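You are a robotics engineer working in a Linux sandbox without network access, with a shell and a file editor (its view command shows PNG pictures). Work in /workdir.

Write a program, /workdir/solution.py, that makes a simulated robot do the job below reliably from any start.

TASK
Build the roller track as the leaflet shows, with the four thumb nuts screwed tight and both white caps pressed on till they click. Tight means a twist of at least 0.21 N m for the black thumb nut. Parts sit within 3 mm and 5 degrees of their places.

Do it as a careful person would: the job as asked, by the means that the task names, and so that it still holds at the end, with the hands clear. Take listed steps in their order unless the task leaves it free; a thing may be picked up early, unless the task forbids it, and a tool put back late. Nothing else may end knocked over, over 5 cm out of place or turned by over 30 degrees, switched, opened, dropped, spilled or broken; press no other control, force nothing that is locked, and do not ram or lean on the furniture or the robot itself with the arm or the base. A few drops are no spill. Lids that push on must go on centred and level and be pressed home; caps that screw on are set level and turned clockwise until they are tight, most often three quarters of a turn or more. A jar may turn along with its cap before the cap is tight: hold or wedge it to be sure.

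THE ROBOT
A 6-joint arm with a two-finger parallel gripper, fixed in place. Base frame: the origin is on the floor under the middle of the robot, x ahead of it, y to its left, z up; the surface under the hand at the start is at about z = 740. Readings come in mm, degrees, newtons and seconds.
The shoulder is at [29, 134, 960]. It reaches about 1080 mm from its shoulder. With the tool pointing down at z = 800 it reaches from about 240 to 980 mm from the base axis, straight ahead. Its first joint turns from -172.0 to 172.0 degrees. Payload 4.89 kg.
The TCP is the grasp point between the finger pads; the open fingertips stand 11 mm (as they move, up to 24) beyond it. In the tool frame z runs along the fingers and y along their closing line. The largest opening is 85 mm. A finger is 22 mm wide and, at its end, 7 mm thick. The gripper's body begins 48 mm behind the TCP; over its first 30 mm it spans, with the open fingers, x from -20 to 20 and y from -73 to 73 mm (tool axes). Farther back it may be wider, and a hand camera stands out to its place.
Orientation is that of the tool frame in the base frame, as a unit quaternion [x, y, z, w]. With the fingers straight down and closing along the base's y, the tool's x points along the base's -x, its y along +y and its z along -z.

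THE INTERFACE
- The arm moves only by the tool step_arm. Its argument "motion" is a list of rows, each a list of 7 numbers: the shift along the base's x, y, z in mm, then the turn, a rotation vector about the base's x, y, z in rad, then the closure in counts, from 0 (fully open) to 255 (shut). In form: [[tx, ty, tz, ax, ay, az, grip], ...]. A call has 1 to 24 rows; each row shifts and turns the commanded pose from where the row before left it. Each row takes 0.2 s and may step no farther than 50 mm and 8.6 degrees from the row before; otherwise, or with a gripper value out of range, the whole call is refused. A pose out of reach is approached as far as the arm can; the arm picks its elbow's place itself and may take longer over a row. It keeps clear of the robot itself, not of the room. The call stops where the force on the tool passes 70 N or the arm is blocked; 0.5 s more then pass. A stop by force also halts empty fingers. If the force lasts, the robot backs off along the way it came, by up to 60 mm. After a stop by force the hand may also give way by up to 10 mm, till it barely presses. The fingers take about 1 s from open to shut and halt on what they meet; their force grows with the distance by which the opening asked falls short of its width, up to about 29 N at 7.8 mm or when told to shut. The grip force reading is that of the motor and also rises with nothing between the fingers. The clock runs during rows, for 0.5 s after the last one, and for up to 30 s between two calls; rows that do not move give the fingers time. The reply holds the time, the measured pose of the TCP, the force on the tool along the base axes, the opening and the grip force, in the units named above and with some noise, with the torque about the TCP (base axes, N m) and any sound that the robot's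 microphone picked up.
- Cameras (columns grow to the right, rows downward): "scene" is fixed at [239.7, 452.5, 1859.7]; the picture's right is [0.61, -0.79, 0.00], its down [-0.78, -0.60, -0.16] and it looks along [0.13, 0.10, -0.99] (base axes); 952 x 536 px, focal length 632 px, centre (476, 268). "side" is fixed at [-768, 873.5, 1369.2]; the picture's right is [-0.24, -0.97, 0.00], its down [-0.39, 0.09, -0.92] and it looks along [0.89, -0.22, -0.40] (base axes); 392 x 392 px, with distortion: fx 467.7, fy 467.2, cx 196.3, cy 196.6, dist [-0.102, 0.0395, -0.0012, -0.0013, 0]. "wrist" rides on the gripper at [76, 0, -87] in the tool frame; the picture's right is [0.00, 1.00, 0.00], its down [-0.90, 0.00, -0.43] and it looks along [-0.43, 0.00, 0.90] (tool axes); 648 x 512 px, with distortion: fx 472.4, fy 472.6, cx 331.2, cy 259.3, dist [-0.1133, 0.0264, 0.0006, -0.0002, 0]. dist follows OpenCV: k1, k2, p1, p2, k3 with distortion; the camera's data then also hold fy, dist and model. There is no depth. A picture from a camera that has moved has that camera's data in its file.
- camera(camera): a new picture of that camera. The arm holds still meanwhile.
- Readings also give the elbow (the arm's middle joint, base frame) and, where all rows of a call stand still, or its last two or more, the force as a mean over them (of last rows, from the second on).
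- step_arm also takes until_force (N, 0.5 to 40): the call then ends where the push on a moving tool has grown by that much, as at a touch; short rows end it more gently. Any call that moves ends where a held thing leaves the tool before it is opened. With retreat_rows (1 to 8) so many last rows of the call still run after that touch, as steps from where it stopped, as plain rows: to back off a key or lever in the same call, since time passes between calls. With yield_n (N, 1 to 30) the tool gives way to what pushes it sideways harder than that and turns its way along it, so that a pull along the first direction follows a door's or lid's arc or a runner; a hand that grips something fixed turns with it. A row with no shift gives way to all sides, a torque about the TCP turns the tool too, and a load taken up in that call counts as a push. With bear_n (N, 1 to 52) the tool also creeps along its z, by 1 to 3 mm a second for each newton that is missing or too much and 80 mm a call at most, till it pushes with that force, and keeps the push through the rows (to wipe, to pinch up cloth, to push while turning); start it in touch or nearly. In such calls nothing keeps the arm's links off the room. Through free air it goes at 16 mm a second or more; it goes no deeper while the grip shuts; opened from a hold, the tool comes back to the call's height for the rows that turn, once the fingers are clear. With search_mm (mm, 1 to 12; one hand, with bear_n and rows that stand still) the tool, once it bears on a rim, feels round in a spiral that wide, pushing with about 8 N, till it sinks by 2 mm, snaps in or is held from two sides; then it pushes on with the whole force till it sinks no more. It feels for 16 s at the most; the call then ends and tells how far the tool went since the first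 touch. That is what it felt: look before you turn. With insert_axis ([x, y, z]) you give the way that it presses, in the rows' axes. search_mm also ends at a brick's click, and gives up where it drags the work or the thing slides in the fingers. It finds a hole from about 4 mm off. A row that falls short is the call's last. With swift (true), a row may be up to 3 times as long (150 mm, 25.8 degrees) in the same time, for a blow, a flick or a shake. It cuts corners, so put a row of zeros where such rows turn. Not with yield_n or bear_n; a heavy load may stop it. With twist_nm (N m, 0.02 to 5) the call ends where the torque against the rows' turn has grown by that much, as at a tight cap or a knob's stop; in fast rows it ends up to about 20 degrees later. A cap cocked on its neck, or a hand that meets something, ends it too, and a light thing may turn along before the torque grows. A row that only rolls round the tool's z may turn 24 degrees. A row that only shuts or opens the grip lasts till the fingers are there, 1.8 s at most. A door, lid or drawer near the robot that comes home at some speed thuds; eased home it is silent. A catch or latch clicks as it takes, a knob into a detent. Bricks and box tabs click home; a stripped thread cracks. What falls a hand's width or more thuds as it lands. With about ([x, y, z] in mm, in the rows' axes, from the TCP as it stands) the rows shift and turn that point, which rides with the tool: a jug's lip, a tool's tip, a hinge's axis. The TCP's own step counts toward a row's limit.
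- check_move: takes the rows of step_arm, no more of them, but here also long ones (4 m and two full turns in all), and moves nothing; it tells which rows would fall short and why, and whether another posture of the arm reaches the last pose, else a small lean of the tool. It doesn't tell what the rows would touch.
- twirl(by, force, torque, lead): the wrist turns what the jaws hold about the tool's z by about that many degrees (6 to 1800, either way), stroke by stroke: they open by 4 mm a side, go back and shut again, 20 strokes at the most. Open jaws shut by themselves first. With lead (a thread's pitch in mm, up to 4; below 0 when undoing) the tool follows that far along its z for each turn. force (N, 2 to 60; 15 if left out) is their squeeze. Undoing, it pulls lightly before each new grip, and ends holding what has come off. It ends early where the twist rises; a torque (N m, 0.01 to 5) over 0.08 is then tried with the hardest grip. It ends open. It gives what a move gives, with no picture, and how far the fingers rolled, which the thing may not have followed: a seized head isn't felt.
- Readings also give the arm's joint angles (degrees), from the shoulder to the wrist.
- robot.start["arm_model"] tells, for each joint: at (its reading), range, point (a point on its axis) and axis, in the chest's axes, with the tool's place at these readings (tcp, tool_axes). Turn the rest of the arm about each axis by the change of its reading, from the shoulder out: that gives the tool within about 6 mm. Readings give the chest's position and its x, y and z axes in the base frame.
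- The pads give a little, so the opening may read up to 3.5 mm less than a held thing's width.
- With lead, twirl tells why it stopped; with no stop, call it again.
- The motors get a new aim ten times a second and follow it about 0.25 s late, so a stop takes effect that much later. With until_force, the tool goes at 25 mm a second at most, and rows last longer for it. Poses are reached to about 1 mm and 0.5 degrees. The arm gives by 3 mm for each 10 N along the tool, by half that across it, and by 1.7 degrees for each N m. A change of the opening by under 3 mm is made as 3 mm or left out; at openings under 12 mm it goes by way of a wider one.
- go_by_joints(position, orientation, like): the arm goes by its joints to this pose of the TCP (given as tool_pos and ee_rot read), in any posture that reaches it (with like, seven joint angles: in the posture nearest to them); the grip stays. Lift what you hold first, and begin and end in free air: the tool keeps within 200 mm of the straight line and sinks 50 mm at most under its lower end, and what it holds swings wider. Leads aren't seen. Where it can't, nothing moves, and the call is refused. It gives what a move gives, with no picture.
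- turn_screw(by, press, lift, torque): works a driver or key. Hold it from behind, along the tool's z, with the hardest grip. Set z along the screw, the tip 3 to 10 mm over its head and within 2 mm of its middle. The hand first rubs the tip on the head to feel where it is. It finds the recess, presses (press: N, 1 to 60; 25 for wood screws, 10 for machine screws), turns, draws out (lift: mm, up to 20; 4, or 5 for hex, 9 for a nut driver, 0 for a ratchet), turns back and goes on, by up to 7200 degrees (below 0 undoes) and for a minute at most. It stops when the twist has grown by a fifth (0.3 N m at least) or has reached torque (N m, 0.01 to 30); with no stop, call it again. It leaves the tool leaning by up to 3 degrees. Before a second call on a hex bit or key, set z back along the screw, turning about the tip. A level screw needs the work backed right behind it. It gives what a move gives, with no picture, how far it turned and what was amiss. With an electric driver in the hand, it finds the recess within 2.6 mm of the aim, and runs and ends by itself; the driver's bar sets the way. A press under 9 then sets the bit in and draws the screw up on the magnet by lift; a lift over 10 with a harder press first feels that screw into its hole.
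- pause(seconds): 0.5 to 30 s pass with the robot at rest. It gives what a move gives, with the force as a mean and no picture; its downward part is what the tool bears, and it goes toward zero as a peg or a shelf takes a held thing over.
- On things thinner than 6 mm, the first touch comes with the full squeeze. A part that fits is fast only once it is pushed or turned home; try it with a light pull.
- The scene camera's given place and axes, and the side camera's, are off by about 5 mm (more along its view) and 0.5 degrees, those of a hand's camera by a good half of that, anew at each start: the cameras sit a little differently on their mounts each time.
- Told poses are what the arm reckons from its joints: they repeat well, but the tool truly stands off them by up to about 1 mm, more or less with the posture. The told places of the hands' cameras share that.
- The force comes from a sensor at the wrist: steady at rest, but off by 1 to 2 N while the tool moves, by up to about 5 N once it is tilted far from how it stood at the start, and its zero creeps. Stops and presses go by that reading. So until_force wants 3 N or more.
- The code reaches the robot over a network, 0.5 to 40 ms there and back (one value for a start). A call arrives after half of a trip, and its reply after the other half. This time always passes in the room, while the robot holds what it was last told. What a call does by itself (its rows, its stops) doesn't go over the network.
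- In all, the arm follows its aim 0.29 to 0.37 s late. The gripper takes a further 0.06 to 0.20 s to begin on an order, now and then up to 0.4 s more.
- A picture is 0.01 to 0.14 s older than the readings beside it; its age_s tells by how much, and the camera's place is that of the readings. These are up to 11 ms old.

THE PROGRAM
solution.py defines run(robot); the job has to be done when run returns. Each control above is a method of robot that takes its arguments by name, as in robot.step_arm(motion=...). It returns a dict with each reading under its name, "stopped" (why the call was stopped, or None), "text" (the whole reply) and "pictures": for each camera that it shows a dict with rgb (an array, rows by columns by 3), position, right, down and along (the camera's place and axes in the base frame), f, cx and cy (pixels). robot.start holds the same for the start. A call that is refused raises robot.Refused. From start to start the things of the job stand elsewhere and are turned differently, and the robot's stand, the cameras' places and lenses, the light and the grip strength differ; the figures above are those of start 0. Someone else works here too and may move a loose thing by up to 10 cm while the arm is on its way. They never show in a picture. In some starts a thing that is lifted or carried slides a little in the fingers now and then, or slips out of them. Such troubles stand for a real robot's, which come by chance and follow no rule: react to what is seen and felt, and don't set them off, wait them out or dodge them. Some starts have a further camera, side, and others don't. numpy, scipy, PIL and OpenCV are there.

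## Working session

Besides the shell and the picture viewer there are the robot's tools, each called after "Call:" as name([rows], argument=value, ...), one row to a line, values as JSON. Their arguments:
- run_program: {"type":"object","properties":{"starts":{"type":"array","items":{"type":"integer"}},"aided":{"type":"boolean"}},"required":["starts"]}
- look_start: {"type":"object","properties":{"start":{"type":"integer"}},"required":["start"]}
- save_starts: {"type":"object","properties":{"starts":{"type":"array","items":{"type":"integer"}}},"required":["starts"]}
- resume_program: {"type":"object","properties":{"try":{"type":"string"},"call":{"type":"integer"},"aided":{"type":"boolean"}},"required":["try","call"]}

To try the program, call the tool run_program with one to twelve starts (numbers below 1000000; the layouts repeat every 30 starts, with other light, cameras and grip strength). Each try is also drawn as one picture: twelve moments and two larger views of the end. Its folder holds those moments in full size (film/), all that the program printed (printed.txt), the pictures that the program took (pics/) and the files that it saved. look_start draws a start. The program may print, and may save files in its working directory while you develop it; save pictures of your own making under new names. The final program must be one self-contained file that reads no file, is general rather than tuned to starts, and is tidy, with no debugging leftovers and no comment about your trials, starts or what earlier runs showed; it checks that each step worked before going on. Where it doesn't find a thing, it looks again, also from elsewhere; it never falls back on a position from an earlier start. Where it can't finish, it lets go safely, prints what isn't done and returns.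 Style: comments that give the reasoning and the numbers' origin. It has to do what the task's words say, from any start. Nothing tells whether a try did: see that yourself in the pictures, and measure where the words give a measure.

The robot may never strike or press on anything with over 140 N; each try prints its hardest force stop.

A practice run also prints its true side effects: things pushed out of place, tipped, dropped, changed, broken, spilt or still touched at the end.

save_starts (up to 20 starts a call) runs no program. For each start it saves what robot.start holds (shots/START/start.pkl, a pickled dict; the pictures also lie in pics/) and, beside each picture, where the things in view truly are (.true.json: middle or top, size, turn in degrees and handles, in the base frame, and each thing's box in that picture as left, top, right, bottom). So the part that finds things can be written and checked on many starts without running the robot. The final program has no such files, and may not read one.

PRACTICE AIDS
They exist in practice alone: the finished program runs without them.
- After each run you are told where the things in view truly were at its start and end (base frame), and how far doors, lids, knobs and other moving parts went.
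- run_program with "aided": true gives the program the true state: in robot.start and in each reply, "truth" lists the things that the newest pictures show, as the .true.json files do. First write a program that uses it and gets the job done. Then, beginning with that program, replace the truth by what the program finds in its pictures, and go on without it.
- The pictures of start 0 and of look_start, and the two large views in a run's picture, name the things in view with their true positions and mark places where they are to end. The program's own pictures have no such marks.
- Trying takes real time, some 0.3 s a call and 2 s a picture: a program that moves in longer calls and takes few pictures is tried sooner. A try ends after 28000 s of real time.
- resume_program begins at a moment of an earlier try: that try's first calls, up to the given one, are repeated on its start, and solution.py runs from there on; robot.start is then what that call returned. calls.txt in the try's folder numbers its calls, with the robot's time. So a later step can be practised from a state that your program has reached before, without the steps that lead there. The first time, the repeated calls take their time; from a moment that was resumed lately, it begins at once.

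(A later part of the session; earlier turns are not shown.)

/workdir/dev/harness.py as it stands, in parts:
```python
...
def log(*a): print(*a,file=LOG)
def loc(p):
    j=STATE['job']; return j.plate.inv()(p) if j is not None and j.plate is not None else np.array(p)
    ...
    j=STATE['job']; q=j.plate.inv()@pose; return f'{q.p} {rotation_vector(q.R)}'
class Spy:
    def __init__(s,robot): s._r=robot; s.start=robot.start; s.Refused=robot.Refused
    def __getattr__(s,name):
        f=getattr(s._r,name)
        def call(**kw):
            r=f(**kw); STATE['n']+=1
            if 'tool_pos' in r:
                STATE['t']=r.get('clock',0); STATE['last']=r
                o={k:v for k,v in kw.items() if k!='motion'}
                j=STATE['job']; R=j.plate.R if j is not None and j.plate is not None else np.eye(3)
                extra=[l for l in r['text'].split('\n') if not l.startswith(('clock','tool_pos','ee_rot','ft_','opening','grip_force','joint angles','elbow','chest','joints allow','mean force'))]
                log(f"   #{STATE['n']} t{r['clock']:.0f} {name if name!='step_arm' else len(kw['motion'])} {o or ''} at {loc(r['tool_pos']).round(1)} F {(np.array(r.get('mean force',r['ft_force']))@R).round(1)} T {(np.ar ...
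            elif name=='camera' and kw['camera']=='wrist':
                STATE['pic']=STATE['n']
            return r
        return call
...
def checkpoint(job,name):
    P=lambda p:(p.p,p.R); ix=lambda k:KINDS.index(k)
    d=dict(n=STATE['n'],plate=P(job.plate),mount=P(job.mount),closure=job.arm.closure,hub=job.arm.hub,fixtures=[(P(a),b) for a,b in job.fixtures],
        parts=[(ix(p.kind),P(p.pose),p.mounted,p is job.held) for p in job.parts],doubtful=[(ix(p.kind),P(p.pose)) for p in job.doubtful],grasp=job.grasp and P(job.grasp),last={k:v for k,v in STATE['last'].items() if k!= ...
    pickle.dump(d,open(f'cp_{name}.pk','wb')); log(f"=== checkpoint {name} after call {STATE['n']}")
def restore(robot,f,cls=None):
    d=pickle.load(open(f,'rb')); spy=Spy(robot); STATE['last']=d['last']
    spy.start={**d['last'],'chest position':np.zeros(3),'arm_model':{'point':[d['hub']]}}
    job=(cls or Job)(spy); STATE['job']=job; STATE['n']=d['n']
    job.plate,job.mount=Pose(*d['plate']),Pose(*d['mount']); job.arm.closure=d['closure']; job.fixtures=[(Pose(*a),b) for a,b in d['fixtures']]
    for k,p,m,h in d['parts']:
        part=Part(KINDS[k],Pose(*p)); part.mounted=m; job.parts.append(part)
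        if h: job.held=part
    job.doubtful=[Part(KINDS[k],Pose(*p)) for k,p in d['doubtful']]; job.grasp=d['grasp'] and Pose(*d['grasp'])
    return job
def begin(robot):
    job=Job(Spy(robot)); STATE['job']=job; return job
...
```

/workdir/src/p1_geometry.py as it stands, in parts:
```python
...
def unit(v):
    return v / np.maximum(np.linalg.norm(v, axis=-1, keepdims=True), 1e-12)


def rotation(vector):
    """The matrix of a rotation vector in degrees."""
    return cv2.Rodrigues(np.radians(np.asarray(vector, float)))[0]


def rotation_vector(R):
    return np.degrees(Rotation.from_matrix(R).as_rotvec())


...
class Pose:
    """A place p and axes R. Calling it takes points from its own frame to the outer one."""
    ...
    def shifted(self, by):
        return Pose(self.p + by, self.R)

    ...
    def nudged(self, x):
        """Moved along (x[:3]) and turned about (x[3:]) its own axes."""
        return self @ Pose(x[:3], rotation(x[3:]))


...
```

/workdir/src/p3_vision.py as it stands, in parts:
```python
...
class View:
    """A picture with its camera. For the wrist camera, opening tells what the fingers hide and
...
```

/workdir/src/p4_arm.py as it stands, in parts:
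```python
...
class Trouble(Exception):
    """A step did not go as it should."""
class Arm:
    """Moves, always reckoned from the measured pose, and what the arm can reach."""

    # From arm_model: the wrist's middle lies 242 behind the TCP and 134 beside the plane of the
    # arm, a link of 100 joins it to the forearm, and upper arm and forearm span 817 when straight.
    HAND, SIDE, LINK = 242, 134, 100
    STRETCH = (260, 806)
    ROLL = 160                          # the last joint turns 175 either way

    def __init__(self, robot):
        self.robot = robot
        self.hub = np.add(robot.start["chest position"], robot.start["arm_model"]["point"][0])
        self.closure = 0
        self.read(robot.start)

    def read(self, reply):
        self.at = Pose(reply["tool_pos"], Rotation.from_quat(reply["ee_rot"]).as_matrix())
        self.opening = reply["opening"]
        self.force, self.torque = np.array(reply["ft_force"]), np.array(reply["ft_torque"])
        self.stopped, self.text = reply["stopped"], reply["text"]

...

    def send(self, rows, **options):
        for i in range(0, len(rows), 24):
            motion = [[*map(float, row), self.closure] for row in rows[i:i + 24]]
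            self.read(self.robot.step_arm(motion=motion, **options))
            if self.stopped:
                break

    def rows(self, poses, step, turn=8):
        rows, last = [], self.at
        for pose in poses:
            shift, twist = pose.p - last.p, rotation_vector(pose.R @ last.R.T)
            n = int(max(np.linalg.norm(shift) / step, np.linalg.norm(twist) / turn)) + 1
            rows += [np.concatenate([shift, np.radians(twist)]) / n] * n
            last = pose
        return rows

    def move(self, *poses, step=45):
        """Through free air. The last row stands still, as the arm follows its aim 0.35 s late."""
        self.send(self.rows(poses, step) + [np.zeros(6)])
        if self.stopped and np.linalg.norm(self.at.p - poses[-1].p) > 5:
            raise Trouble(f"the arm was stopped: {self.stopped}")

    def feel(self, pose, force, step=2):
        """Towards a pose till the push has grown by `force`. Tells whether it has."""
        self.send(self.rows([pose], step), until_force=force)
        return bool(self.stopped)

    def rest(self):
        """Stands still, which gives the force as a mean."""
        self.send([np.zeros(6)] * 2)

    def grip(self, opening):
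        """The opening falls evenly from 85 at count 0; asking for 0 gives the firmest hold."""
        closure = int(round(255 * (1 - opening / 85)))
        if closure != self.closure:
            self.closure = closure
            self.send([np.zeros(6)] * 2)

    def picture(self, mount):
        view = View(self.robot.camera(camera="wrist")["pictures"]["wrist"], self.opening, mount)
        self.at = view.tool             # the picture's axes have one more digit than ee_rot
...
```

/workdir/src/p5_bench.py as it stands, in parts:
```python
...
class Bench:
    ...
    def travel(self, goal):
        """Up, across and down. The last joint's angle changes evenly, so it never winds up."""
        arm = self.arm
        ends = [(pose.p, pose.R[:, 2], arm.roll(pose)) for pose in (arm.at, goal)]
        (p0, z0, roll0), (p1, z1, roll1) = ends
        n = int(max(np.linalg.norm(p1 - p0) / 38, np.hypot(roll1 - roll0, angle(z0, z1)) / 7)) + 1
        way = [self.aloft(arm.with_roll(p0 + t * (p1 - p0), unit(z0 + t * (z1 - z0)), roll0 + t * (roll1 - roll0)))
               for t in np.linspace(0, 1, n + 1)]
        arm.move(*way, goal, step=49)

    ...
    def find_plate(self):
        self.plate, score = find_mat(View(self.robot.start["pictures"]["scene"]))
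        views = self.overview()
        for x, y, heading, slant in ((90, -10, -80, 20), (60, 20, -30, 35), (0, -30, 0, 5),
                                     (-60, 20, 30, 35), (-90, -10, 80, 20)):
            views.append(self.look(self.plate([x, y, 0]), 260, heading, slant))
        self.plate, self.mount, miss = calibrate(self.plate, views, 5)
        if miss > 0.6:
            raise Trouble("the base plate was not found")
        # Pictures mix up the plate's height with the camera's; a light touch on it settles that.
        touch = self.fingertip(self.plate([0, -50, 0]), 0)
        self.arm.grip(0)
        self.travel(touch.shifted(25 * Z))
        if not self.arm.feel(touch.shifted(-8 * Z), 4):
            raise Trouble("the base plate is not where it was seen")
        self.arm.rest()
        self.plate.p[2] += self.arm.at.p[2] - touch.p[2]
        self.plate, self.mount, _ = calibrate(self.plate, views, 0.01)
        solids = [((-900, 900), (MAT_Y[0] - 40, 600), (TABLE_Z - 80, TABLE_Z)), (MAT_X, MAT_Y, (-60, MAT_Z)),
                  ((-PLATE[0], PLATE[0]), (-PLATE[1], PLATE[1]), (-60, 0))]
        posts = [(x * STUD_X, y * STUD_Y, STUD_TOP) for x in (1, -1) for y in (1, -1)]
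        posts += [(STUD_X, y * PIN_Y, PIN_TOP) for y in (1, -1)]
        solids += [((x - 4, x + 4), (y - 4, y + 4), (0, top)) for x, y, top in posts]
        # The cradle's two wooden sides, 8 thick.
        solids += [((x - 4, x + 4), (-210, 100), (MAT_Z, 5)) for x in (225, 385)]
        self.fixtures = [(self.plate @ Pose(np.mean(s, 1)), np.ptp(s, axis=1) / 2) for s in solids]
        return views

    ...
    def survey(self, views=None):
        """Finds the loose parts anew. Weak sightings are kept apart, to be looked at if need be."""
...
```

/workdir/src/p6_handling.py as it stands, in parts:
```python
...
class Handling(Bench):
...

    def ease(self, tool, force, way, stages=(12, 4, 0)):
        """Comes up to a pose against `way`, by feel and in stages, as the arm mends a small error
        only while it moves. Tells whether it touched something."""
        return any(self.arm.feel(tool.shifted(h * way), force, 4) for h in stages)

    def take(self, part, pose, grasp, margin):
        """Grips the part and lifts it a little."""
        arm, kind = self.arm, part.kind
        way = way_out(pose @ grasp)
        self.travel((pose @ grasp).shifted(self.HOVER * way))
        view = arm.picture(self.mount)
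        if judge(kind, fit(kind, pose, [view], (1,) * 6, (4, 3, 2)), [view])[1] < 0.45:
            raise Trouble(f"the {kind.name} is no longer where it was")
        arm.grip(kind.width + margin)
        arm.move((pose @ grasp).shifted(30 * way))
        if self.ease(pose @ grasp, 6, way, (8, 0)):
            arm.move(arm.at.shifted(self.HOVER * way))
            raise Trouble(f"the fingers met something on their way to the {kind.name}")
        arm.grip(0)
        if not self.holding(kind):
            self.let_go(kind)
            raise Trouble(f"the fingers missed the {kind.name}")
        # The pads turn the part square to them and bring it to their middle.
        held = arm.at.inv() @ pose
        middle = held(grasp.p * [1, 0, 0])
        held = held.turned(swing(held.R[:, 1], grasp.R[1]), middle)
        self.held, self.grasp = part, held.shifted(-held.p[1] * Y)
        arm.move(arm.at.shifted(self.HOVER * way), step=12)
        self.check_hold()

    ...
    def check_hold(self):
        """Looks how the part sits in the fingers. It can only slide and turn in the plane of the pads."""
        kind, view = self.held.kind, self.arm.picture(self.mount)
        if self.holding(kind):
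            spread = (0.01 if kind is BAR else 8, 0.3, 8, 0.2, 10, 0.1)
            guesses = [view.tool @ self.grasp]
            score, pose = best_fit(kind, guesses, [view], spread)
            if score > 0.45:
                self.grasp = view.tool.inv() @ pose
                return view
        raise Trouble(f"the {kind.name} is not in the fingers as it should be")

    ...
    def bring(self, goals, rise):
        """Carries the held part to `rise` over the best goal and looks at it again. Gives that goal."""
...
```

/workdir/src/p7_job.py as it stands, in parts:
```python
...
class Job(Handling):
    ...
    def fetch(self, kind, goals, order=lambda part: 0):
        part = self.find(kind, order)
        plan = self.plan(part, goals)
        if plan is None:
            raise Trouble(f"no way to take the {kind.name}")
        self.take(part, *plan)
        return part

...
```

View /workdir/start0/pics/000_scene.png

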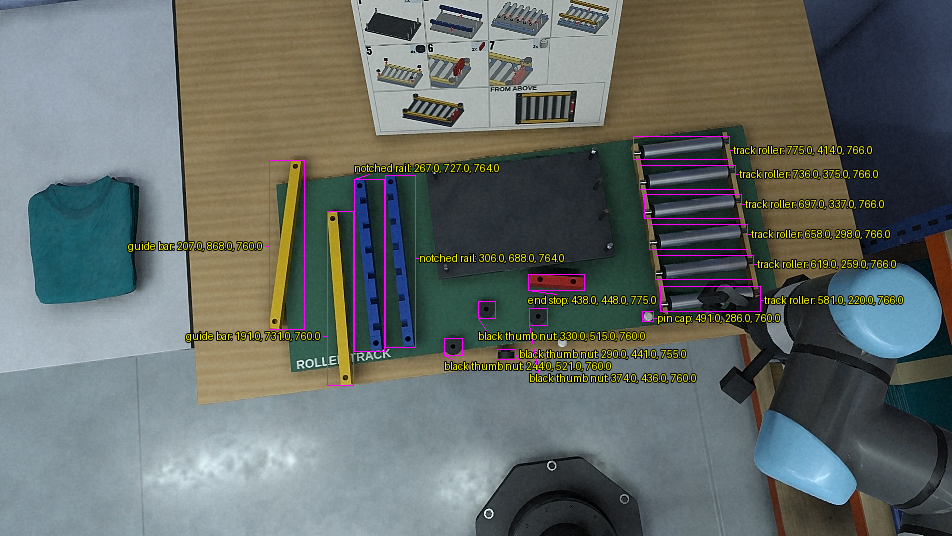

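```bash
cd /workdir && sed -n 60,260p runs/008*/log.txt | cut -c1-200
```

```text
  fit[check_hold] rail 0.88 [ 0.01 84.79 82.09] [ -0.58   0.29 179.8 ] d=[ 0.79  0.03 -0.73] [-0.    0.22  0.01]
   #44 t91 3 {'until_force': 5} at [ 0.6 85.9 90.9] F [-0.3  0.3 -1.1] T [-0.04 -0.04  0.  ] op 18.0  
   #45 t93 3 {'until_force': 5} at [ 1.3 84.9 81.9] F [-0.3 -0.1 -1.1] T [ 0.02 -0.04  0.01] op 18.0  
   #46 t94 3 {'until_force': 5} at [ 1.9 85.1 74.5] F [-0.2  0.4 -1.7] T [-0.07 -0.01 -0.01] op 18.0 stopped in row 3: the force on the tool changed by as much as was asked; the commanded pose now lie
> let_go rail
   #47 t95 2  at [ 0.8 85.3 74.5] F [-0.1 -0.  -0.6] T [0.01 0.   0.01] op 25.2  
   #48 t97 4  at [  0.8  85.3 114.4] F [-0.4 -0.1  0. ] T [ 0.01 -0.05 -0.01] op 25.5  
LEFT 44.97220402070252
   #49 t98 2  at [  0.7  85.2 114.4] F [-0.1  0.3 -0.4] T [-0.09 -0.01  0.  ] op 85.3  
   #50 t101 11  at [-206.7 -105.7  144.2] F [-0.5 -0.2 -0.2] T [-0.04  0.04 -0.01] op 85.3  
   #52 t103 7  at [-269.5   -3.5  158.1] F [0.3 1.2 0.9] T [-0.15  0.12 -0.09] op 85.3  
  fit[inspect] rail 0.88 [-275.07  -55.65   -0.84] [ -0.24   0.55 -90.01] d=[-0.25 -0.01  1.16] [ -0.32  -0.79 179.99]
> plan rail 
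< plan [0.0s] tool [-274.92  -55.71   16.58] tilt 1 roll 20 pitch 0 grasp [ 0.    0.   17.43] margin 16
> take rail   16
   #54 t109 16  at [-274.6  -55.    66.7] F [-0.   0.4 -0.3] T [-0.05  0.01  0.01] op 85.3  
   #56 t111 2  at [-274.6  -55.    66.7] F [-0.3  0.2 -0.1] T [ 0.01 -0.04  0.01] op 33.9  
   #57 t112 2  at [-274.4  -55.9   46.3] F [-0.4  0.4  0.2] T [-0.05 -0.05  0.  ] op 33.9  
   #58 t114 6 {'until_force': 6} at [-274.7  -55.4   24.9] F [-0.3  0.3  1. ] T [-0.04 -0.06  0.  ] op 33.9  
   #59 t115 3 {'until_force': 6} at [-274.7  -55.4   16. ] F [-0.4  0.1  0.2] T [-0.01 -0.07  0.01] op 33.9  
   #60 t117 2  at [-274.7  -55.4   16. ] F [-0.2 -0.   0.3] T [0.16 0.01 0.03] op 18.0  
   #61 t118 6  at [-274.8  -55.7   65.9] F [-0.5 -0.2 -1.9] T [ 0.04 -0.06 -0.01] op 18.0  
  fit[check_hold] rail 0.90 [-275.03  -56.23   48.61] [ -0.16   0.73 -90.09] d=[ 0.14 -0.55 -0.46] [0.11 0.17 0.1 ]
> bring  71.0
   #63 t123 20  at [ -0.2 -84.4 100.8] F [-0.5  0.5 -0.7] T [-0.06 -0.06  0.  ] op 18.0  
  fit[check_hold] rail 0.78 [  0.07 -84.99  81.47] [ 0.33 -1.88  0.19] d=[-0.43 -0.07 -1.82] [ 0.01 -1.64  0.07]
   #65 t124 3 {'until_force': 5} at [  0.2 -84.4  92.6] F [-0.1  0.3 -1.4] T [-0.04 -0.01  0.  ] op 18.0  
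   #66 t126 3 {'until_force': 5} at [  0.6 -84.1  82.6] F [-0.1  0.2 -1.7] T [-0.02 -0.01  0.02] op 18.0  
   #67 t127 3 {'until_force': 5} at [  0.5 -84.4  73.2] F [-0.6 -1.8 -1.3] T [ 0.13 -0.06  0.09] op 18.0  
   #68 t129 12 {'until_force': 5} at [  0.  -84.9  46.5] F [-0.7 -0.4 -1.8] T [-0.01 -0.12  0.07] op 18.0 stopped in row 9: the force on the tool changed by as much as was asked; the commanded pose no
> let_go rail
   #69 t131 2  at [  0.  -84.1  46.3] F [-0.3 -0.4 -0.7] T [ 0.01 -0.07  0.  ] op 25.5  
   #70 t132 4  at [  0.  -84.2  86.2] F [-0.5  0.2 -0.4] T [-0.02 -0.06  0.  ] op 25.5  
LEFT 15.377530094756025
=== checkpoint rails after call 70
   #71 t134 2  at [ -0.  -84.1  86.2] F [-0.4  0.1 -0.7] T [-0.03 -0.07  0.  ] op 85.3  
   #72 t139 21  at [ 277.9 -224.1   90. ] F [-0.   0.  -0.4] T [-0.08 -0.08 -0.01] op 85.3  
   #74 t141 7  at [ 335.2 -186.4   94.3] F [0.  1.5 0.5] T [-0.18  0.01 -0.01] op 85.3  
  fit[inspect] roller 0.70 [ 304.37 -192.33    0.52] [-0.   -0.3  -0.09] d=[-1.03 -0.17  2.02] [-0.   -0.3  -0.09]
> plan roller 
< plan [0.4s] tool [ 292.28 -192.31   18.6 ] tilt 0 roll 52 pitch 0 grasp [-12.     0.    18.14] margin 16
> take roller   16
   #76 t146 16  at [ 291.9 -192.2   68. ] F [-0.2  0.4  0.4] T [-0.05 -0.05  0.  ] op 85.3  
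   #78 t147 2  at [ 291.9 -192.2   68. ] F [-0.3  0.3  0.3] T [-0.1  -0.07  0.  ] op 41.2  
   #79 t148 2  at [ 293.  -192.3   48.4] F [-0.4 -0.4  0. ] T [ 0.04 -0.05  0.01] op 41.2  
   #80 t150 6 {'until_force': 6} at [ 291.6 -192.2   27.1] F [-0.1  0.1  0.1] T [-0.01 -0.01  0.01] op 41.2  
   #81 t151 3 {'until_force': 6} at [ 293.3 -193.4   18.5] F [-0.1  0.3  0.2] T [-0.05 -0.02  0.  ] op 41.2  
   #82 t153 2  at [ 293.3 -192.7   18.5] F [-0.3 -0.7  0.1] T [-0.07 -0.03  0.  ] op 24.4  
   #83 t155 6  at [ 292.6 -192.7   68.3] F [-0.5  0.2 -1.8] T [-0.01 -0.06 -0.01] op 24.4  
  fit[check_hold] roller 0.69 [ 303.7  -192.54   50.45] [-0.01  0.11 -0.02] d=[-0.21  0.36  0.23] [-0.    0.39 -0.  ]
> bring  40
   #85 t159 16  at [-112.3  -10.2   75.6] F [-0.2  0.4 -1.1] T [-0.06 -0.04  0.  ] op 24.4  
  fit[check_hold] roller 0.57 [-112.49    3.53   52.27] [ 8.21 -8.3  89.48] d=[ 2.48  0.3  -5.77] [ -0.03 -10.57  -0.21]
   #87 t160 2 {'until_force': 5} at [-112.5  -10.    68.6] F [-0.   0.8 -0.9] T [-0.12  0.01  0.01] op 24.4  
   #88 t161 3 {'until_force': 5} at [-111.3   -8.6   57.5] F [-0.1  1.3 -0.6] T [-0.17  0.01  0.02] op 24.4  
   #89 t163 6 {'until_force': 5} at [-111.8   -8.3   36.1] F [-0.6 -0.1  2.3] T [ 0.11 -0.02  0.01] op 24.4  
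> let_go roller
   #90 t164 2  at [-111.8   -8.5   35. ] F [-0.2  0.9  0.9] T [-0.11 -0.05  0.02] op 31.9  
   #91 t165 4  at [-112.3   -8.6   75.3] F [ 0.1  1.3 -0.3] T [-0.21  0.01  0.  ] op 31.9  
LEFT -7.458173644715544
   #92 t167 2  at [-112.3   -8.6   75.3] F [-0.   1.4 -0.1] T [-0.25 -0.06  0.02] op 84.7  
   #93 t171 15  at [ 277.2 -169.    88.8] F [ 0.  -0.2 -0.3] T [ 0.   -0.1  -0.01] op 84.7  
   #95 t173 7  at [ 335.1 -131.4   94.9] F [-0.1  1.4  0.3] T [-0.16 -0.04  0.03] op 84.7  
  fit[inspect] roller 0.60 [ 305.68 -136.61   -0.62] [-0.    1.2   0.77] d=[0.22 0.31 0.88] [-0.    1.2   0.77]
> plan roller 
< plan [0.4s] tool [ 294.06 -136.77   17.77] tilt 1 roll 54 pitch 0 grasp [-12.     0.    18.14] margin 16
> take roller   16
   #97 t178 16  at [ 293.1 -136.1   67.4] F [-0.6  0.6 -0.1] T [-0.08 -0.08  0.02] op 84.7  
   #99 t179 2  at [ 293.1 -136.1   67.5] F [-0.5  0.2  0.1] T [-0.01 -0.09  0.01] op 40.9  
   #100 t180 2  at [ 294.2 -137.2   48. ] F [-0.4 -0.   0.3] T [-0.01 -0.08  0.01] op 40.9  
   #101 t182 6 {'until_force': 6} at [ 293.4 -137.    25.4] F [-0.3  0.1  0. ] T [-0.02 -0.04  0.  ] op 40.9  
   #102 t183 2 {'until_force': 6} at [ 294.4 -137.    18.1] F [ 0.1 -0.1  0.3] T [0.01 0.   0.01] op 40.9  
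   #103 t184 2  at [ 294.5 -137.6   18. ] F [-0.3 -2.1  0.5] T [-0.11 -0.06 -0.05] op 24.9  
   #104 t186 6  at [ 294.  -136.7   68.4] F [-0.4  0.1 -1.5] T [-0.01 -0.06  0.  ] op 24.9  
  fit[check_hold] roller 0.76 [ 305.61 -136.48   50.94] [-0.02  0.17  0.22] d=[0.23 0.3  1.36] [ 0.01 -1.15 -0.47]
> bring  40
   #106 t192 22  at [-67.6 -11.5  75.4] F [-0.3  0.3 -1.3] T [-0.06 -0.05  0.03] op 24.9  
  fit[check_hold] roller 0.53 [-68.46   2.17  54.96] [ 3.45 -3.03 89.38] d=[ 1.71  0.54 -3.15] [ 0.   -3.93 -0.54]
   #108 t193 3 {'until_force': 5} at [-66.2 -12.1  63.8] F [-0.   0.4 -1.4] T [-0.07 -0.01  0.  ] op 24.9  
   #109 t194 3 {'until_force': 5} at [-66.1 -11.9  53.6] F [-0.4  0.8 -0.8] T [-0.13 -0.08  0.02] op 24.9  
   #110 t196 6 {'until_force': 5} at [-66.4 -12.   44.6] F [ 0.3  1.  -1.4] T [-0.15  0.02 -0.01] op 24.9 stopped in row 5: the force on the tool changed by as much as was asked; the commanded pose no
> let_go roller
   #111 t197 2  at [-66.4 -12.   45. ] F [ 0.   0.8 -0.4] T [-0.15  0.02 -0.01] op 31.9  
   #112 t198 4  at [-66.4 -12.2  85. ] F [ 0.1  0.5 -0.7] T [-0.08  0.01  0.  ] op 31.9  
LEFT 5.337960547847501
   #113 t200 2  at [-66.4 -12.2  84.9] F [-0.3  0.5 -0.3] T [-0.1  -0.07  0.01] op 85.3  
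   #114 t203 13  at [ 276.9 -113.7   89.3] F [ 0.4 -0.3  0. ] T [ 0.03 -0.11  0.  ] op 85.3  
   #116 t205 7  at [334.4 -76.5  94.5] F [-0.1  1.4  0.7] T [-0.24 -0.04  0.03] op 85.3  
  fit[inspect] roller 0.61 [305.6  -81.92  -0.11] [-0.    0.71  0.33] d=[ 0.26 -0.08  1.39] [-0.    0.71  0.33]
> plan roller 
< plan [0.3s] tool [293.82 -81.98  18.17] tilt 1 roll 58 pitch 0 grasp [-12.     0.    18.14] margin 16
> take roller   16
   #118 t210 16  at [293.9 -80.9  68.5] F [-0.1  0.4  0.5] T [-0.07 -0.01  0.01] op 85.3  
   #120 t212 2  at [294.3 -80.9  67.6] F [-0.2  0.1  0.5] T [-0.06 -0.03  0.01] op 40.9  
   #121 t213 2  at [293.9 -81.9  48.8] F [-0.1 -0.1 -0.2] T [ 0.   -0.01  0.01] op 40.9  
   #122 t214 6 {'until_force': 6} at [294.  -82.1  25.6] F [-0.   0.3  0.1] T [-0.04 -0.01  0.01] op 40.9  
   #123 t215 2 {'until_force': 6} at [293.6 -82.2  18. ] F [-0.1 -0.1  0.1] T [ 0.   -0.03  0.01] op 40.9  
   #124 t217 2  at [293.6 -82.5  18. ] F [-0.4 -1.   0.5] T [-0.04 -0.06 -0.01] op 24.9  
   #125 t219 6  at [293.  -82.1  68.6] F [-0.4  0.7 -1.9] T [-0.11 -0.06 -0.01] op 24.9  
  fit[check_hold] roller 0.67 [305.54 -81.64  51.13] [-0.15  0.21  0.04] d=[0.32 0.32 0.92] [ 0.01 -0.53 -0.28]
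> bring  40
   #127 t224 21  at [-22.2 -13.5  75.4] F [-0.3  0.3 -1.1] T [-0.06 -0.04  0.02] op 24.9  
  fit[check_hold] roller 0.77 [-22.16  -1.    58.47] [ 0.24 -0.02 89.77] d=[-0.01  0.    0.07] [0.   0.06 0.03]
   #129 t225 4 {'until_force': 5} at [-22.  -12.5  60. ] F [-0.5 -0.1 -1.3] T [-0.01 -0.09  0.02] op 24.9  
   #130 t226 3 {'until_force': 5} at [-22.3 -12.4  48.9] F [-0.2  0.5 -0.6] T [-0.09 -0.04  0.01] op 24.9  
   #131 t228 6 {'until_force': 5} at [-22.2 -11.9  34.1] F [-0.4 -0.3  0.8] T [-0.08 -0.06  0.01] op 24.9 stopped in row 6: the force on the tool changed by as much as was asked; the commanded pose no
> let_go roller
   #132 t230 2  at [-22.1 -12.9  34. ] F [-0.1  0.2  0.4] T [-0.04 -0.03  0.  ] op 31.9  
   #133 t231 4  at [-22.4 -12.6  73.8] F [-0.1  0.1 -0.2] T [-0.04 -0.04 -0.01] op 31.9  
LEFT -0.9696475318742159
   #134 t233 2  at [-22.4 -12.6  73.7] F [-0.6  0.2 -0.1] T [-0.06 -0.04  0.  ] op 84.7  
   #135 t236 11  at [277.4 -58.5  89.7] F [-0.1 -0.1 -0.1] T [-0.02 -0.09  0.  ] op 84.7  
   #137 t238 7  at [335.  -19.8  93.8] F [-0.5  1.4  0.8] T [-0.21 -0.11  0.04] op 84.7  
  fit[inspect] roller 0.62 [305.03 -27.03  -0.36] [ 0.   -0.21 -0.07] d=[-0.26  1.43  1.14] [ 0.   -0.21 -0.07]
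> plan roller 
< plan [0.3s] tool [292.96 -27.01  17.74] tilt 0 roll 61 pitch 0 grasp [-12.     0.    18.14] margin 16
> take roller   16
   #139 t242 16  at [292.6 -27.3  68. ] F [-0.5 -0.1  0.4] T [-0.01 -0.06  0.01] op 84.7  
   #141 t244 2  at [292.6 -27.3  68.1] F [-0.3  0.2  0.4] T [ 0.04 -0.06  0.  ] op 41.5  
   #142 t245 2  at [292.6 -27.6  47.5] F [-0.4 -0.1  0.3] T [ 0.01 -0.06 -0.01] op 41.5  
   #143 t247 6 {'until_force': 6} at [293.3 -26.5  26.2] F [ 0.  -0.1  0.4] T [ 0.03 -0.01  0.  ] op 41.5  
   #144 t248 3 {'until_force': 6} at [293.4 -27.4  17.4] F [-0.4  0.4  0.6] T [-0.06 -0.07 -0.01] op 41.5  
   #145 t250 2  at [293.3 -27.5  17.5] F [-0.4  0.   0.4] T [-0.07 -0.06 -0.02] op 24.4  
   #146 t251 6  at [293.2 -27.3  67.6] F [-0.3  0.4 -1.3] T [-0.07 -0.03 -0.01] op 24.4  
  fit[check_hold] roller 0.57 [304.27 -26.84  51.31] [-0.14 -0.1  -0.05] d=[-0.75  0.39  1.54] [-0.01  0.09  0.15]
> bring  40
   #148 t257 23  at [ 22.7 -11.2  75. ] F [-0.1  0.7 -0.9] T [-0.12 -0.02 -0.01] op 24.4  
  fit[check_hold] roller 0.59 [22.87 -2.12 60.92] [-3.19  3.48 90.29] d=[-2.11 -0.11  2.39] [0.   4.43 0.23]
   #150 t258 5 {'until_force': 5} at [ 21.7 -11.2  55.9] F [-0.5  0.2 -0.8] T [-0.06 -0.06 -0.01] op 24.4  
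   #151 t260 3 {'until_force': 5} at [23.  -9.  46.1] F [-0.6 -0.2 -0.5] T [ 0.04 -0.06  0.  ] op 24.4  
   #152 t261 6 {'until_force': 5} at [22.5 -9.4 41.8] F [-1.6 -0.7  0.8] T [ 0.19 -0.08  0.07] op 24.9 stopped in row 4: the force on the tool changed by as much as was asked; the commanded pose now l
> let_go roller
   #153 t262 2  at [23.5 -9.3 42.1] F [-0.7 -0.1  0.3] T [-0.06 -0.11 -0.01] op 31.9  
   #154 t264 4  at [23.5 -9.3 82.1] F [-0.4 -0.1 -0.3] T [ 0.01 -0.07 -0.03] op 31.9  
LEFT 10.576897463138835
   #155 t266 2  at [23.5 -9.3 82. ] F [-0.3 -0.1 -0.4] T [-0.01 -0.03 -0.03] op 85.3  
   #156 t268 10  at [277.3  -3.6  89.3] F [ 0.1  0.  -0.3] T [ 0.   -0.07 -0.01] op 85.3  
   #158 t270 7  at [335.   34.7  94.5] F [-0.2  1.4  0.8] T [-0.2  -0.01  0.01] op 85.3  
  fit[inspect] roller 0.63 [305.3   28.06  -0.17] [-0.    0.14  0.1 ] d=[-0.02  1.36  1.33] [-0.    0.14  0.1 ]
> plan roller 
< plan [0.5s] tool [293.35  28.04  18.  ] tilt 0 roll 63 pitch 0 grasp [-12.     0.    18.14] margin 16
> take roller   16
   #160 t275 16  at [292.3  27.2  67.8] F [-0.2 -0.1  0.2] T [ 0.   -0.03  0.  ] op 85.3  
   #162 t277 2  at [292.3  27.2  67.8] F [ 0.1 -0.   0.2] T [ 0.04 -0.04  0.  ] op 41.5  
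   #163 t278 2  at [293.5  28.7  48.4] F [-0.2  0.4  0.2] T [-0.05 -0.04  0.01] op 41.5  
   #164 t280 6 {'until_force': 6} at [293.3  27.7  25.9] F [-0.4  0.1  0.1] T [-0.02 -0.08  0.  ] op 41.5  
   #165 t281 2 {'until_force': 6} at [293.5  27.6  18.1] F [-0.1  0.3  0.4] T [-0.06 -0.01  0.01] op 41.5  
   #166 t283 2  at [293.6  27.4  18.1] F [-0.1 -0.8  0.4] T [-0.11 -0.01 -0.04] op 24.9  
   #167 t284 6  at [293.   27.7  68. ] F [-0.1  0.3 -1.3] T [-0.04 -0.01 -0.01] op 24.9  
  fit[check_hold] roller 0.65 [305.99  28.01  50.74] [0.01 0.56 0.12] d=[0.62 0.31 1.19] [ 0.01  0.41 -0.34]
> bring  40
   #169 t290 24  at [ 68.1 -11.   75. ] F [-0.4  0.6 -1.1] T [-0.11 -0.06 -0.01] op 24.9  
  fit[check_hold] roller 0.73 [67.96  1.82 58.15] [ 0.55 -0.65 89.88] d=[0.31 0.02 0.  ] [ 0.   -0.74 -0.06]
   #171 t292 4 {'until_force': 5} at [ 67.1 -13.4  60.2] F [ 0.4  0.4 -0.8] T [-0.07  0.04  0.01] op 24.9  
   #172 t293 3 {'until_force': 5} at [ 68.1 -12.3  49.1] F [ 0.2  0.4 -0.8] T [-0.05  0.04  0.02] op 24.9  
   #173 t294 6 {'until_force': 5} at [ 68.1 -11.7  34.2] F [-0.4  0.3  0.2] T [ 0.01 -0.09  0.01] op 24.9 stopped in row 6: the force on the tool changed by as much as was asked; the commanded pose no
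> let_go roller
   #174 t296 2  at [ 68.4 -12.6  34.1] F [-0.3  0.3  0.2] T [-0.02 -0.06  0.02] op 31.9  
   #175 t297 4  at [ 68.5 -12.8  73.6] F [-0.1 -0.1 -0.1] T [ 0.01 -0.03 -0.02] op 31.9  
LEFT -0.9251335560778671
   #176 t299 2  at [ 68.5 -12.8  73.6] F [-0.3 -0.  -0.2] T [-0.04 -0.05 -0.01] op 84.7  
   #177 t301 9  at [277.2  53.1  89.8] F [-0.2 -0.   0. ] T [ 0.02 -0.11  0.  ] op 84.7  
   #179 t303 7  at [335.4  93.2  94.6] F [-0.6  1.3  1.2] T [-0.23 -0.05  0.02] op 84.7  
  fit[inspect] roller 0.64 [305.12  82.91  -0.02] [-0.   -0.05  0.  ] d=[-0.25 -0.61  1.48] [-0.   -0.05  0.  ]
> plan roller 
< plan [4.2s] None
Traceback (most recent call last):
  File "solution.py", line 10, in run
    for x in NOTCHES: log('LEFT',job.roller(x))
                                 ~~~~~~~~~~^^^
  File "/workdir/src/p7_job.py", line 33, in roller
    part = self.fetch(ROLLER, goals, lambda part: self.plate.inv()(part.pose.p)[1])
  File "/workdir/src/p7_job.py", line 15, in fetch
    raise Trouble(f"no way to take the {kind.name}")
util.Trouble: no way to take the roller
```

```bash
cd /workdir && grep -E "RES|SEQ" runs/009*/log.txt | cut -c1-220; grep -m3 "stopped in row" runs/008*/log.txt | cut -c100-700; cat runs/008*/printed.txt | tail -20; sed -n 20,32p runs/008*/calls.txt | cut -c1-200
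```

```text
RES A [ 0.88 -0.21 -0.87  0.06 -0.02 -0.2 ] [0.41 0.44 0.91 0.12 0.14 0.15]
RES B [ 0.98 -0.22 -0.51  0.07 -0.02 -0.24] [0.32 0.41 0.95 0.1  0.15 0.14]
RES C [ 1.   -0.28 -0.9   0.06 -0.01 -0.23] [0.34 0.38 1.02 0.11 0.15 0.14]
RES D [ 1.03 -0.11 -0.8   0.06 -0.02 -0.23] [0.35 0.32 0.95 0.11 0.15 0.15]
RES E [ 1.04 -0.19 -0.87  0.07 -0.02 -0.23] [0.3  0.36 0.81 0.11 0.15 0.14]
SEQ [ 0.53  0.    0.56 -0.29] [ 0.5  -0.4   0.74 -0.35] [ 0.68 -0.42  0.73 -0.38] [ 0.46 -0.24  0.52 -0.36] [ 0.58 -0.32  0.03 -0.36]
SEQ [ 0.29 -0.71 -0.38 -0.1 ] [ 0.77 -0.82  0.58 -0.14] [ 0.68 -0.7  -0.21 -0.14] [ 0.78 -0.73  0.18 -0.14] [ 0.97 -0.81 -0.41 -0.13]
SEQ [ 0.54 -0.87  0.34 -0.27] [ 0.87 -0.7   0.34 -0.32] [ 0.93 -0.68 -0.27 -0.31] [ 1.27 -0.5   0.14 -0.33] [ 0.87 -0.67  0.06 -0.32]
SEQ [ 0.58 -0.42 -0.52 -0.23] [ 0.95 -0.13  0.18 -0.28] [ 1.04 -0.36 -0.95 -0.28] [ 0.88 -0.17 -0.04 -0.3 ] [ 1.19 -0.06 -0.53 -0.29]
SEQ [ 1.06 -0.53 -0.63 -0.04] [ 1.17 -0.4  -0.32  0.01] [ 0.67 -0.58  0.29  0.02] [ 0.83 -0.06 -0.83  0.03] [ 0.98 -0.17 -0.2   0.01]
SEQ [ 1.45 -0.53 -0.75 -0.43] [ 1.17 -0.58 -0.68 -0.44] [ 1.25 -0.63 -0.47 -0.41] [ 1.39 -0.24 -1.04 -0.42] [ 1.49 -0.54 -0.35 -0.42]
SEQ [ 0.56  0.04 -1.34  0.11] [ 0.59  0.09 -0.92  0.  ] [ 0.57  0.13 -1.77  0.01] [ 0.59  0.26 -1.04  0.03] [ 0.68  0.04 -1.86  0.03]
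SEQ [ 1.08  0.05 -1.55 -0.18] [ 0.97  0.01 -1.28 -0.24] [ 1.15 -0.11 -2.07 -0.26] [ 1.19 -0.   -1.7  -0.25] [ 0.99  0.2  -1.69 -0.24]
SEQ [ 1.5   0.54 -2.28 -0.34] [ 1.69  0.29 -1.46 -0.27] [ 1.47  0.15 -2.19 -0.28] [ 1.56  0.29 -1.58 -0.26] [ 1.57  0.07 -1.68 -0.27]
SEQ [ 1.23  0.3  -2.15 -0.22] [ 1.16  0.49 -2.32 -0.32] [ 1.58  0.4  -2.13 -0.31] [ 1.31  0.25 -2.62 -0.34] [ 1.08  0.33 -2.11 -0.32]
 0.0 stopped in row 16: the force on the tool changed by as much as was asked; the commanded pose now lies on the row's line, as far along as the tool got stopped in row 16: the force on the tool changed by as much as was asked; the commanded pose now lies on the row's line, as far along as the tool got
0 stopped in row 3: the force on the tool changed by as much as was asked; the commanded pose now lies on the row's line, as far along as the tool got stopped in row 3: the force on the tool changed by as much as was asked; the commanded pose now lies on the row's line, as far along as the tool got
p 18.0 stopped in row 9: the force on the tool changed by as much as was asked; the commanded pose now lies on the row's line, as far along as the tool got stopped in row 9: the force on the tool changed by as much as was asked; the commanded pose now lies on the row's line, as far along as the tool got
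failed
20 28.8 s step_arm
21 28.8 s camera
22 31.4 s step_arm
23 31.4 s camera
24 34.5 s step_arm
25 38.1 s step_arm
26 41.8 s step_arm
27 42.8 s step_arm
28 63.5 s step_arm
29 68.9 s step_arm
30 68.9 s camera
31 70.9 s step_arm
32 70.9 s camera
```

```bash
cd /workdir && python - <<'E'
import re
s=open('src/p4_arm.py').read()
s=s.replace('''    """Moves, always reckoned from the measured pose, and what the arm can reach."""
''','''    """Moves, and what the arm can reach.

    The arm misses its commanded pose by up to 2 mm: steadily within one place, but with 0.3 mm of
    scatter from move to move. So `aim`, the pose that the commands lead to, is carried along from
    row to row, and mended by the mean of the misses since the last long move."""
''')
s=s.replace('''        self.read(robot.start)

''','''        self.read(robot.start)
        self.aim, self.readings = self.at, 1

''')
a=s.index('    def send('); 
s=s[:a]+'''    def send(self, rows, **options):
        for i in range(0, len(rows), 24):
            motion = [[*map(float, row), self.closure] for row in rows[i:i + 24]]
            self.read(self.robot.step_arm(motion=motion, **options))
            if self.stopped:
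                self.aim = self.at
                return
            for row in rows[i:i + 24]:
                self.aim = Pose(self.aim.p + row[:3], rotation(np.degrees(row[3:])) @ self.aim.R)

    def rows(self, poses, step, turn=8):
        rows, last = [], self.aim
        for pose in poses:
            shift, twist = pose.p - last.p, rotation_vector(pose.R @ last.R.T)
            n = int(max(np.linalg.norm(shift) / step, np.linalg.norm(twist) / turn)) + 1
            rows += [np.concatenate([shift, np.radians(twist)]) / n] * n
            last = pose
        return rows

    def mend(self):
        self.readings += 1
        self.aim = self.aim.shifted((self.at.p - self.aim.p) / self.readings)

    def move(self, *poses, step=45):
        """Through free air. The last row stands still, as the arm follows its aim 0.35 s late."""
        rows = self.rows(poses, step)
        self.send(rows + [np.zeros(6)])
        if self.stopped and np.linalg.norm(self.at.p - poses[-1].p) > 5:
            raise Trouble(f"the arm was stopped: {self.stopped}")
        if np.linalg.norm(np.abs(rows).sum(0) * [1, 1, 1, 600, 600, 600]) > 70:
            self.aim, self.readings = self.at, 0
        self.mend()

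    def feel(self, pose, force, step=3):
        """Straight towards a pose till the push has grown by `force`. Tells whether it has."""
        start = self.aim
        self.send(self.rows([pose], step), until_force=force)
        if self.stopped:                # the commanded pose stays on the line, as far along as the tool got
            way = unit(pose.p - start.p)
            self.aim = pose.shifted(way * (way @ (self.at.p - pose.p)))
        return bool(self.stopped)

    def rest(self):
        """Stands still, which gives the force as a mean."""
        self.send([np.zeros(6)] * 2)

    def grip(self, opening):
        """The opening falls evenly from 85 at count 0; asking for 0 gives the firmest hold."""
        closure = int(round(255 * (1 - opening / 85)))
        if closure != self.closure:
            self.closure = closure
            self.rest()

    def picture(self, mount):
        view = View(self.robot.camera(camera="wrist")["pictures"]["wrist"], self.opening, mount)
        self.at = view.tool             # the picture's axes have one more digit than ee_rot
        self.aim = Pose(self.aim.p, self.at.R)
        return view
'''
open('src/p4_arm.py','w').write(s)
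s=open('src/p5_bench.py').read()
s=s.replace('''        self.plate.p[2] += self.arm.at.p[2] - touch.p[2]
''','''        self.plate.p[2] += self.arm.at.p[2] - touch.p[2]
        self.arm.move(touch.shifted(60 * Z))
''')
s=s.replace("for pose in (arm.at, goal)]","for pose in (arm.aim, goal)]")
open('src/p5_bench.py','w').write(s)
s=open('src/p6_handling.py').read()
a=s.index('    def ease('); b=s.index('    def take(')
s=s[:a]+'''    def ease(self, tool, force, way, stages):
        """Comes up to a pose against `way`, by feel and in stages, each of which mends the aim.
        Tells whether it touched something."""
        for height in stages:
            if self.arm.feel(tool.shifted(height * way), force, 4):
                return True
            self.arm.mend()
        return False

'''+s[b:]
s=s.replace("arm.move(arm.at.shifted","arm.move(arm.aim.shifted")
s=s.replace('''            if score > 0.45:
                self.grasp = view.tool.inv() @ pose
                return view''','''            if score > 0.3:
                return view''')
open('src/p6_handling.py','w').write(s)
s=open('dev/harness.py').read()
s=s.replace("closure=job.arm.closure,","closure=job.arm.closure,aim=P(job.arm.aim),")
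s=s.replace("job.arm.closure=d['closure'];","job.arm.closure=d['closure']; job.arm.aim=Pose(*d['aim']);")
s=s.replace("""{r['stopped'] or ''} {' | '.join(extra)[:300]}")""","""{short(' | '.join(extra))}")""")
s=s.replace("class Spy:","""def short(t): return t.replace("the force on the tool changed by as much as was asked; the commanded pose now lies on the row's line, as far along as the tool got",'FORCE')[:500]
class Spy:""")
open('dev/harness.py','w').write(s)
E
cat > solution.py <<'E'
import sys; sys.path.insert(0,'/workdir/dev')
from harness import *
def run(robot):
    job=begin(robot); arm=job.arm
    job.survey(job.find_plate()); checkpoint(job,'survey')
    goals=job.goals(RAIL,0,STUD_Y,12,180)
    part=job.fetch(RAIL,goals,lambda part:-job.plate.inv()(part.pose.p)[0])
    goal=job.bring(goals,49+22); checkpoint(job,'hover')
    tool=goal@job.grasp.inv()
    job.ease(tool,5,Z,(49+14,49+7))
    for dx,dy in ((0,0),(0.6,0),(1.2,0),(1.8,0),(2.4,0),(-0.6,0),(-1.2,0),(-1.8,0),(-2.4,0),(0,0.6),(0,1.2),(0,1.8),(0,2.4),(0,-0.6),(0,-1.2),(0,-1.8),(0,-2.4)):
        t=tool.shifted(job.plate.R@[dx,dy,0])
        arm.move(t.shifted((49+12)*Z)); arm.feel(t.shifted(53*Z),6)
        a=loc(arm.at.p-t.p+job.plate.p)
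        s=arm.feel(t.shifted(39*Z),6)
        log('RES',dx,dy,s,a,loc(arm.at.p-t.p+job.plate.p),arm.force@job.plate.R,arm.torque@job.plate.R)
        arm.move(t.shifted((49+20)*Z),step=10)
    job.check_hold()
E
```

```text
(no output)
```

Call:
run_program(starts=[8])

```text
start 8: the program ran to its end; ended at 173 s after 115 calls; force stops 0; side effects: rt rail0 is still touched; picture: runs/010_start8/film.png
truly, at the start (base frame, mm): notched rail middle [271.0, 653.0, 764.0], turned -135.0 degrees; guide bar middle [197.0, 734.0, 760.0], turned 45.0 degrees; notched rail middle [232.0, 692.0, 764.0], turned 45.0 degrees; guide bar middle [132.0, 774.0, 760.0], turned -122.0 degrees; track roller middle [545.0, 185.0, 766.0], turned 45.0 degrees; track roller middle [584.0, 223.0, 766.0], turned 45.0 degrees; track roller middle [623.0, 262.0, 766.0], turned 45.0 degrees; track roller middle [662.0, 301.0, 766.0], turned 45.0 degrees; track roller middle [701.0, 340.0, 766.0], turned 45.0 degrees; track roller middle [740.0, 379.0, 766.0], turned 45.0 degrees; end stop middle [470.0, 351.0, 775.0], turned -146.0 degrees; black thumb nut middle [458.0, 286.0, 760.0], turned 36.0 degrees; black thumb nut middle [245.0, 545.0, 760.0], turned -92.0 degrees; black thumb nut middle [297.0, 433.0, 760.0], turned 156.0 degrees; black thumb nut middle [345.0, 468.0, 760.0], turned 165.0 degrees; pin cap middle [405.0, 347.0, 760.0], turned 131.0 degrees
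truly, at the end (base frame, mm): notched rail middle [524.0, 595.0, 845.0], turned -45.0 degrees; guide bar middle [197.0, 734.0, 760.0], turned 45.0 degrees; notched rail middle [232.0, 692.0, 764.0], turned 45.0 degrees; guide bar middle [132.0, 774.0, 760.0], turned -122.0 degrees; track roller middle [545.0, 185.0, 766.0], turned 45.0 degrees; track roller middle [584.0, 223.0, 766.0], turned 45.0 degrees; track roller middle [623.0, 262.0, 766.0], turned 45.0 degrees; track roller middle [662.0, 301.0, 766.0], turned 45.0 degrees; track roller middle [701.0, 340.0, 766.0], turned 45.0 degrees; track roller middle [740.0, 379.0, 766.0], turned 45.0 degrees; end stop middle [470.0, 351.0, 775.0], turned -146.0 degrees; black thumb nut middle [458.0, 286.0, 760.0], turned 36.0 degrees; black thumb nut middle [245.0, 545.0, 760.0], turned -92.0 degrees; black thumb nut middle [297.0, 433.0, 760.0], turned 156.0 degrees; black thumb nut middle [345.0, 468.0, 760.0], turned 165.0 degrees; pin cap middle [405.0, 347.0, 760.0], turned 131.0 degrees
```

```bash
cd /workdir && ./L 8 | grep -E "RES|checkpoint|fit" | cut -c1-200; ./L 8 | sed -n '/checkpoint hover/,+14p' | cut -c1-200
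```

```text
=== checkpoint survey after call 28
  fit[inspect] rail 0.80 [-219.85  -55.55   -0.89] [ 0.34  0.15 90.03] d=[-0.27 -0.12  1.11] [ 0.32 -0.12  0.03]
  fit[check_hold] rail 0.87 [-219.79  -55.8    48.05] [ 0.5   0.08 89.91] d=[-0.41  0.38 -0.71] [-0.03 -0.06  0.01]
  fit[check_hold] rail 0.87 [-0.84 85.01 81.59] [  -0.28    0.54 -179.98] d=[ 0.47  0.39 -1.04] [-0.04 -0.21 -0.01]
=== checkpoint hover after call 44
RES 0 0 False [ 0.32 -0.03 53.2 ] [ 0.1  -0.39 38.7 ] [-0.5   0.35 -1.2 ] [-0.05 -0.08  0.01]
RES 0.6 0 False [ 0.35  0.18 52.9 ] [-0.   -0.03 38.4 ] [-0.5   0.64 -1.4 ] [-0.08 -0.07  0.01]
RES 1.2 0 True [ 0.53  0.25 53.2 ] [-0.32  0.11 48.6 ] [-0.85 -0.14 -1.6 ] [ 0.   -0.04 -0.02]
RES 1.8 0 False [-0.42  0.04 53.3 ] [-1.06 -0.03 38.9 ] [-3.96  0.71  0.3 ] [-0.06  0.04  0.  ]
RES 2.4 0 True [-0.03 -0.1  53.1 ] [-0.32  0.04 49.4 ] [-0.35  0.64  0.  ] [-0.06  0.04  0.01]
RES -0.6 0 False [ 0.56  0.18 52.7 ] [ 0.42  0.04 38.8 ] [-0.28  0.14 -1.4 ] [-0.03 -0.04  0.  ]
RES -1.2 0 False [-0.18  0.39 52.6 ] [ 0.17 -0.25 38.7 ] [-0.35  0.07 -1.2 ] [ 0.   -0.06  0.  ]
RES -1.8 0 False [ 0.7   0.53 52.6 ] [ 0.84 -0.03 38.3 ] [-0.14  0.14 -0.7 ] [-0.03 -0.1   0.02]
RES -2.4 0 True [ 0.24  0.32 53.1 ] [-0.18  0.32 49.6 ] [0.14 0.42 0.3 ] [-0.04  0.09 -0.02]
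RES 0 0.6 False [ 0.53  0.14 52.7 ] [ 0.24 -0.42 38.6 ] [ 0.07  0.07 -1.3 ] [-0.1   0.01  0.03]
RES 0 1.2 True [ 0.32  0.46 52.9 ] [ 0.17  0.46 49.6 ] [-0.21  0.49  0.4 ] [-0.06 -0.01  0.03]
RES 0 1.8 True [ 0.17  0.29 52.5 ] [ 0.24 -0.07 49.6 ] [-0.28  0.42  0.1 ] [-0.02 -0.04  0.02]
RES 0 2.4 True [ 0.17 -0.45 52.2 ] [ 0.1  -0.38 49.6 ] [-0.42  0.71  0.1 ] [-0.07 -0.04 -0.02]
RES 0 -0.6 False [ 0.24 -0.35 52.9 ] [ 0.24 -0.35 38.6 ] [-0.28  0.28 -1.4 ] [-0.04 -0.06  0.01]
RES 0 -1.2 False [ 0.17 -0.53 52.3 ] [ 0.32 -0.11 38.5 ] [-0.57  0.14 -1.2 ] [-0.04 -0.1   0.01]
RES 0 -1.8 False [ 0.1  -0.43 52.5 ] [ 0.17  0.49 38.5 ] [-0.42  0.42 -0.9 ] [-0.06 -0.06  0.01]
RES 0 -2.4 True [ 0.1  -0.11 52.6 ] [-0.11  0.24 42.5 ] [-0.21  0.21  0.3 ] [-0.02  0.09 -0.01]
  fit[check_hold] rail 0.87 [-0.16 82.74 79.53] [  -3.49    0.03 -179.78] d=[ 0.17  0.38 -1.05] [-0.04 -2.23  0.05]
=== checkpoint hover after call 44
   #45 t85 2 {'until_force': 5} at [-0.3 85.  92.7] F [-0.4  0.4 -1.2] T [-0.05 -0.06  0.  ] op 18.0 
   #46 t86 2 {'until_force': 5} at [-0.2 85.2 85.6] F [ 0.1  0.  -1.4] T [0.01 0.03 0.01] op 18.0 
   #47 t87 2  at [-0.1 84.1 90.2] F [-0.1  0.7 -1.4] T [-0.09 -0.02 -0.01] op 18.0 
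   #48 t88 3 {'until_force': 6} at [ 0.6 85.  82.7] F [-0.4  0.4 -0.7] T [-0.03 -0.07 -0.01] op 18.0 
   #49 t90 5 {'until_force': 6} at [ 0.4 84.6 68.2] F [-0.5  0.4 -1.2] T [-0.05 -0.08  0.01] op 18.0 
RES 0 0 False [ 0.32 -0.03 53.2 ] [ 0.1  -0.39 38.7 ] [-0.5   0.35 -1.2 ] [-0.05 -0.08  0.01]
   #50 t91 5  at [ 0.4 84.8 98.6] F [-0.4  0.2 -1.7] T [-0.03 -0.04  0.  ] op 18.0 
   #51 t92 2  at [ 1.4 85.  90.7] F [-0.3  0.7 -1.2] T [-0.09 -0.04  0.01] op 18.0 
   #52 t93 3 {'until_force': 6} at [ 1.2 85.2 82.4] F [ 0.1 -0.1 -1.2] T [0.01 0.01 0.01] op 18.0 
   #53 t95 5 {'until_force': 6} at [ 0.9 85.  67.9] F [-0.5  0.6 -1.4] T [-0.08 -0.07  0.01] op 18.0 
RES 0.6 0 False [ 0.35  0.18 52.9 ] [-0.   -0.03 38.4 ] [-0.5   0.64 -1.4 ] [-0.08 -0.07  0.01]
   #54 t97 5  at [ 0.9 84.9 98.5] F [-0.8  0.5 -1.8] T [-0.06 -0.12 -0.01] op 18.0 
   #55 t98 2  at [ 1.8 84.9 90.9] F [-0.6  0.4 -1. ] T [-0.04 -0.09 -0.01] op 18.0 
   #56 t99 3 {'until_force': 6} at [ 2.  85.2 82.7] F [ 0.1  0.1 -1.2] T [-0.01  0.01 -0.01] op 18.0 /workdir/runs/010_start8
/workdir/runs/010_start8
```

```bash
cd /workdir && cat > solution.py <<'E'
import sys; sys.path.insert(0,'/workdir/dev')
from harness import *
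def run(robot):
    job=restore(robot,'/workdir/runs/010_start8/cp_hover.pk'); arm=job.arm
    goal=job.goals(RAIL,0,STUD_Y,12,180)[0][1]
    tool=goal@job.grasp.inv()
    job.ease(tool,5,Z,(49+14,49+7))
    for dx,dy,dz in ((0,0,0),(2.5,0,0),(0,2.5,0),(-3,-3,0),(4,0,0),(0,0,0.7),(2,2,-0.5)):
        t=tool.shifted(job.plate.R@[dx,dy,0]).nudged([0,0,0,0,0,dz])
        arm.move(t.shifted((49+12)*Z)); arm.feel(t.shifted(51*Z),6)
        arm.send([np.zeros(6)]*3,bear_n=10,search_mm=5)
        log('RES',dx,dy,dz,loc(arm.at.p-tool.p+job.plate.p),arm.force@job.plate.R,arm.torque@job.plate.R,arm.stopped)
        arm.aim=arm.at
        arm.move(arm.at.shifted((tool.p[2]+49+20-arm.at.p[2])*Z),step=10)
        job.check_hold()
E
```

```text
(no output)
```

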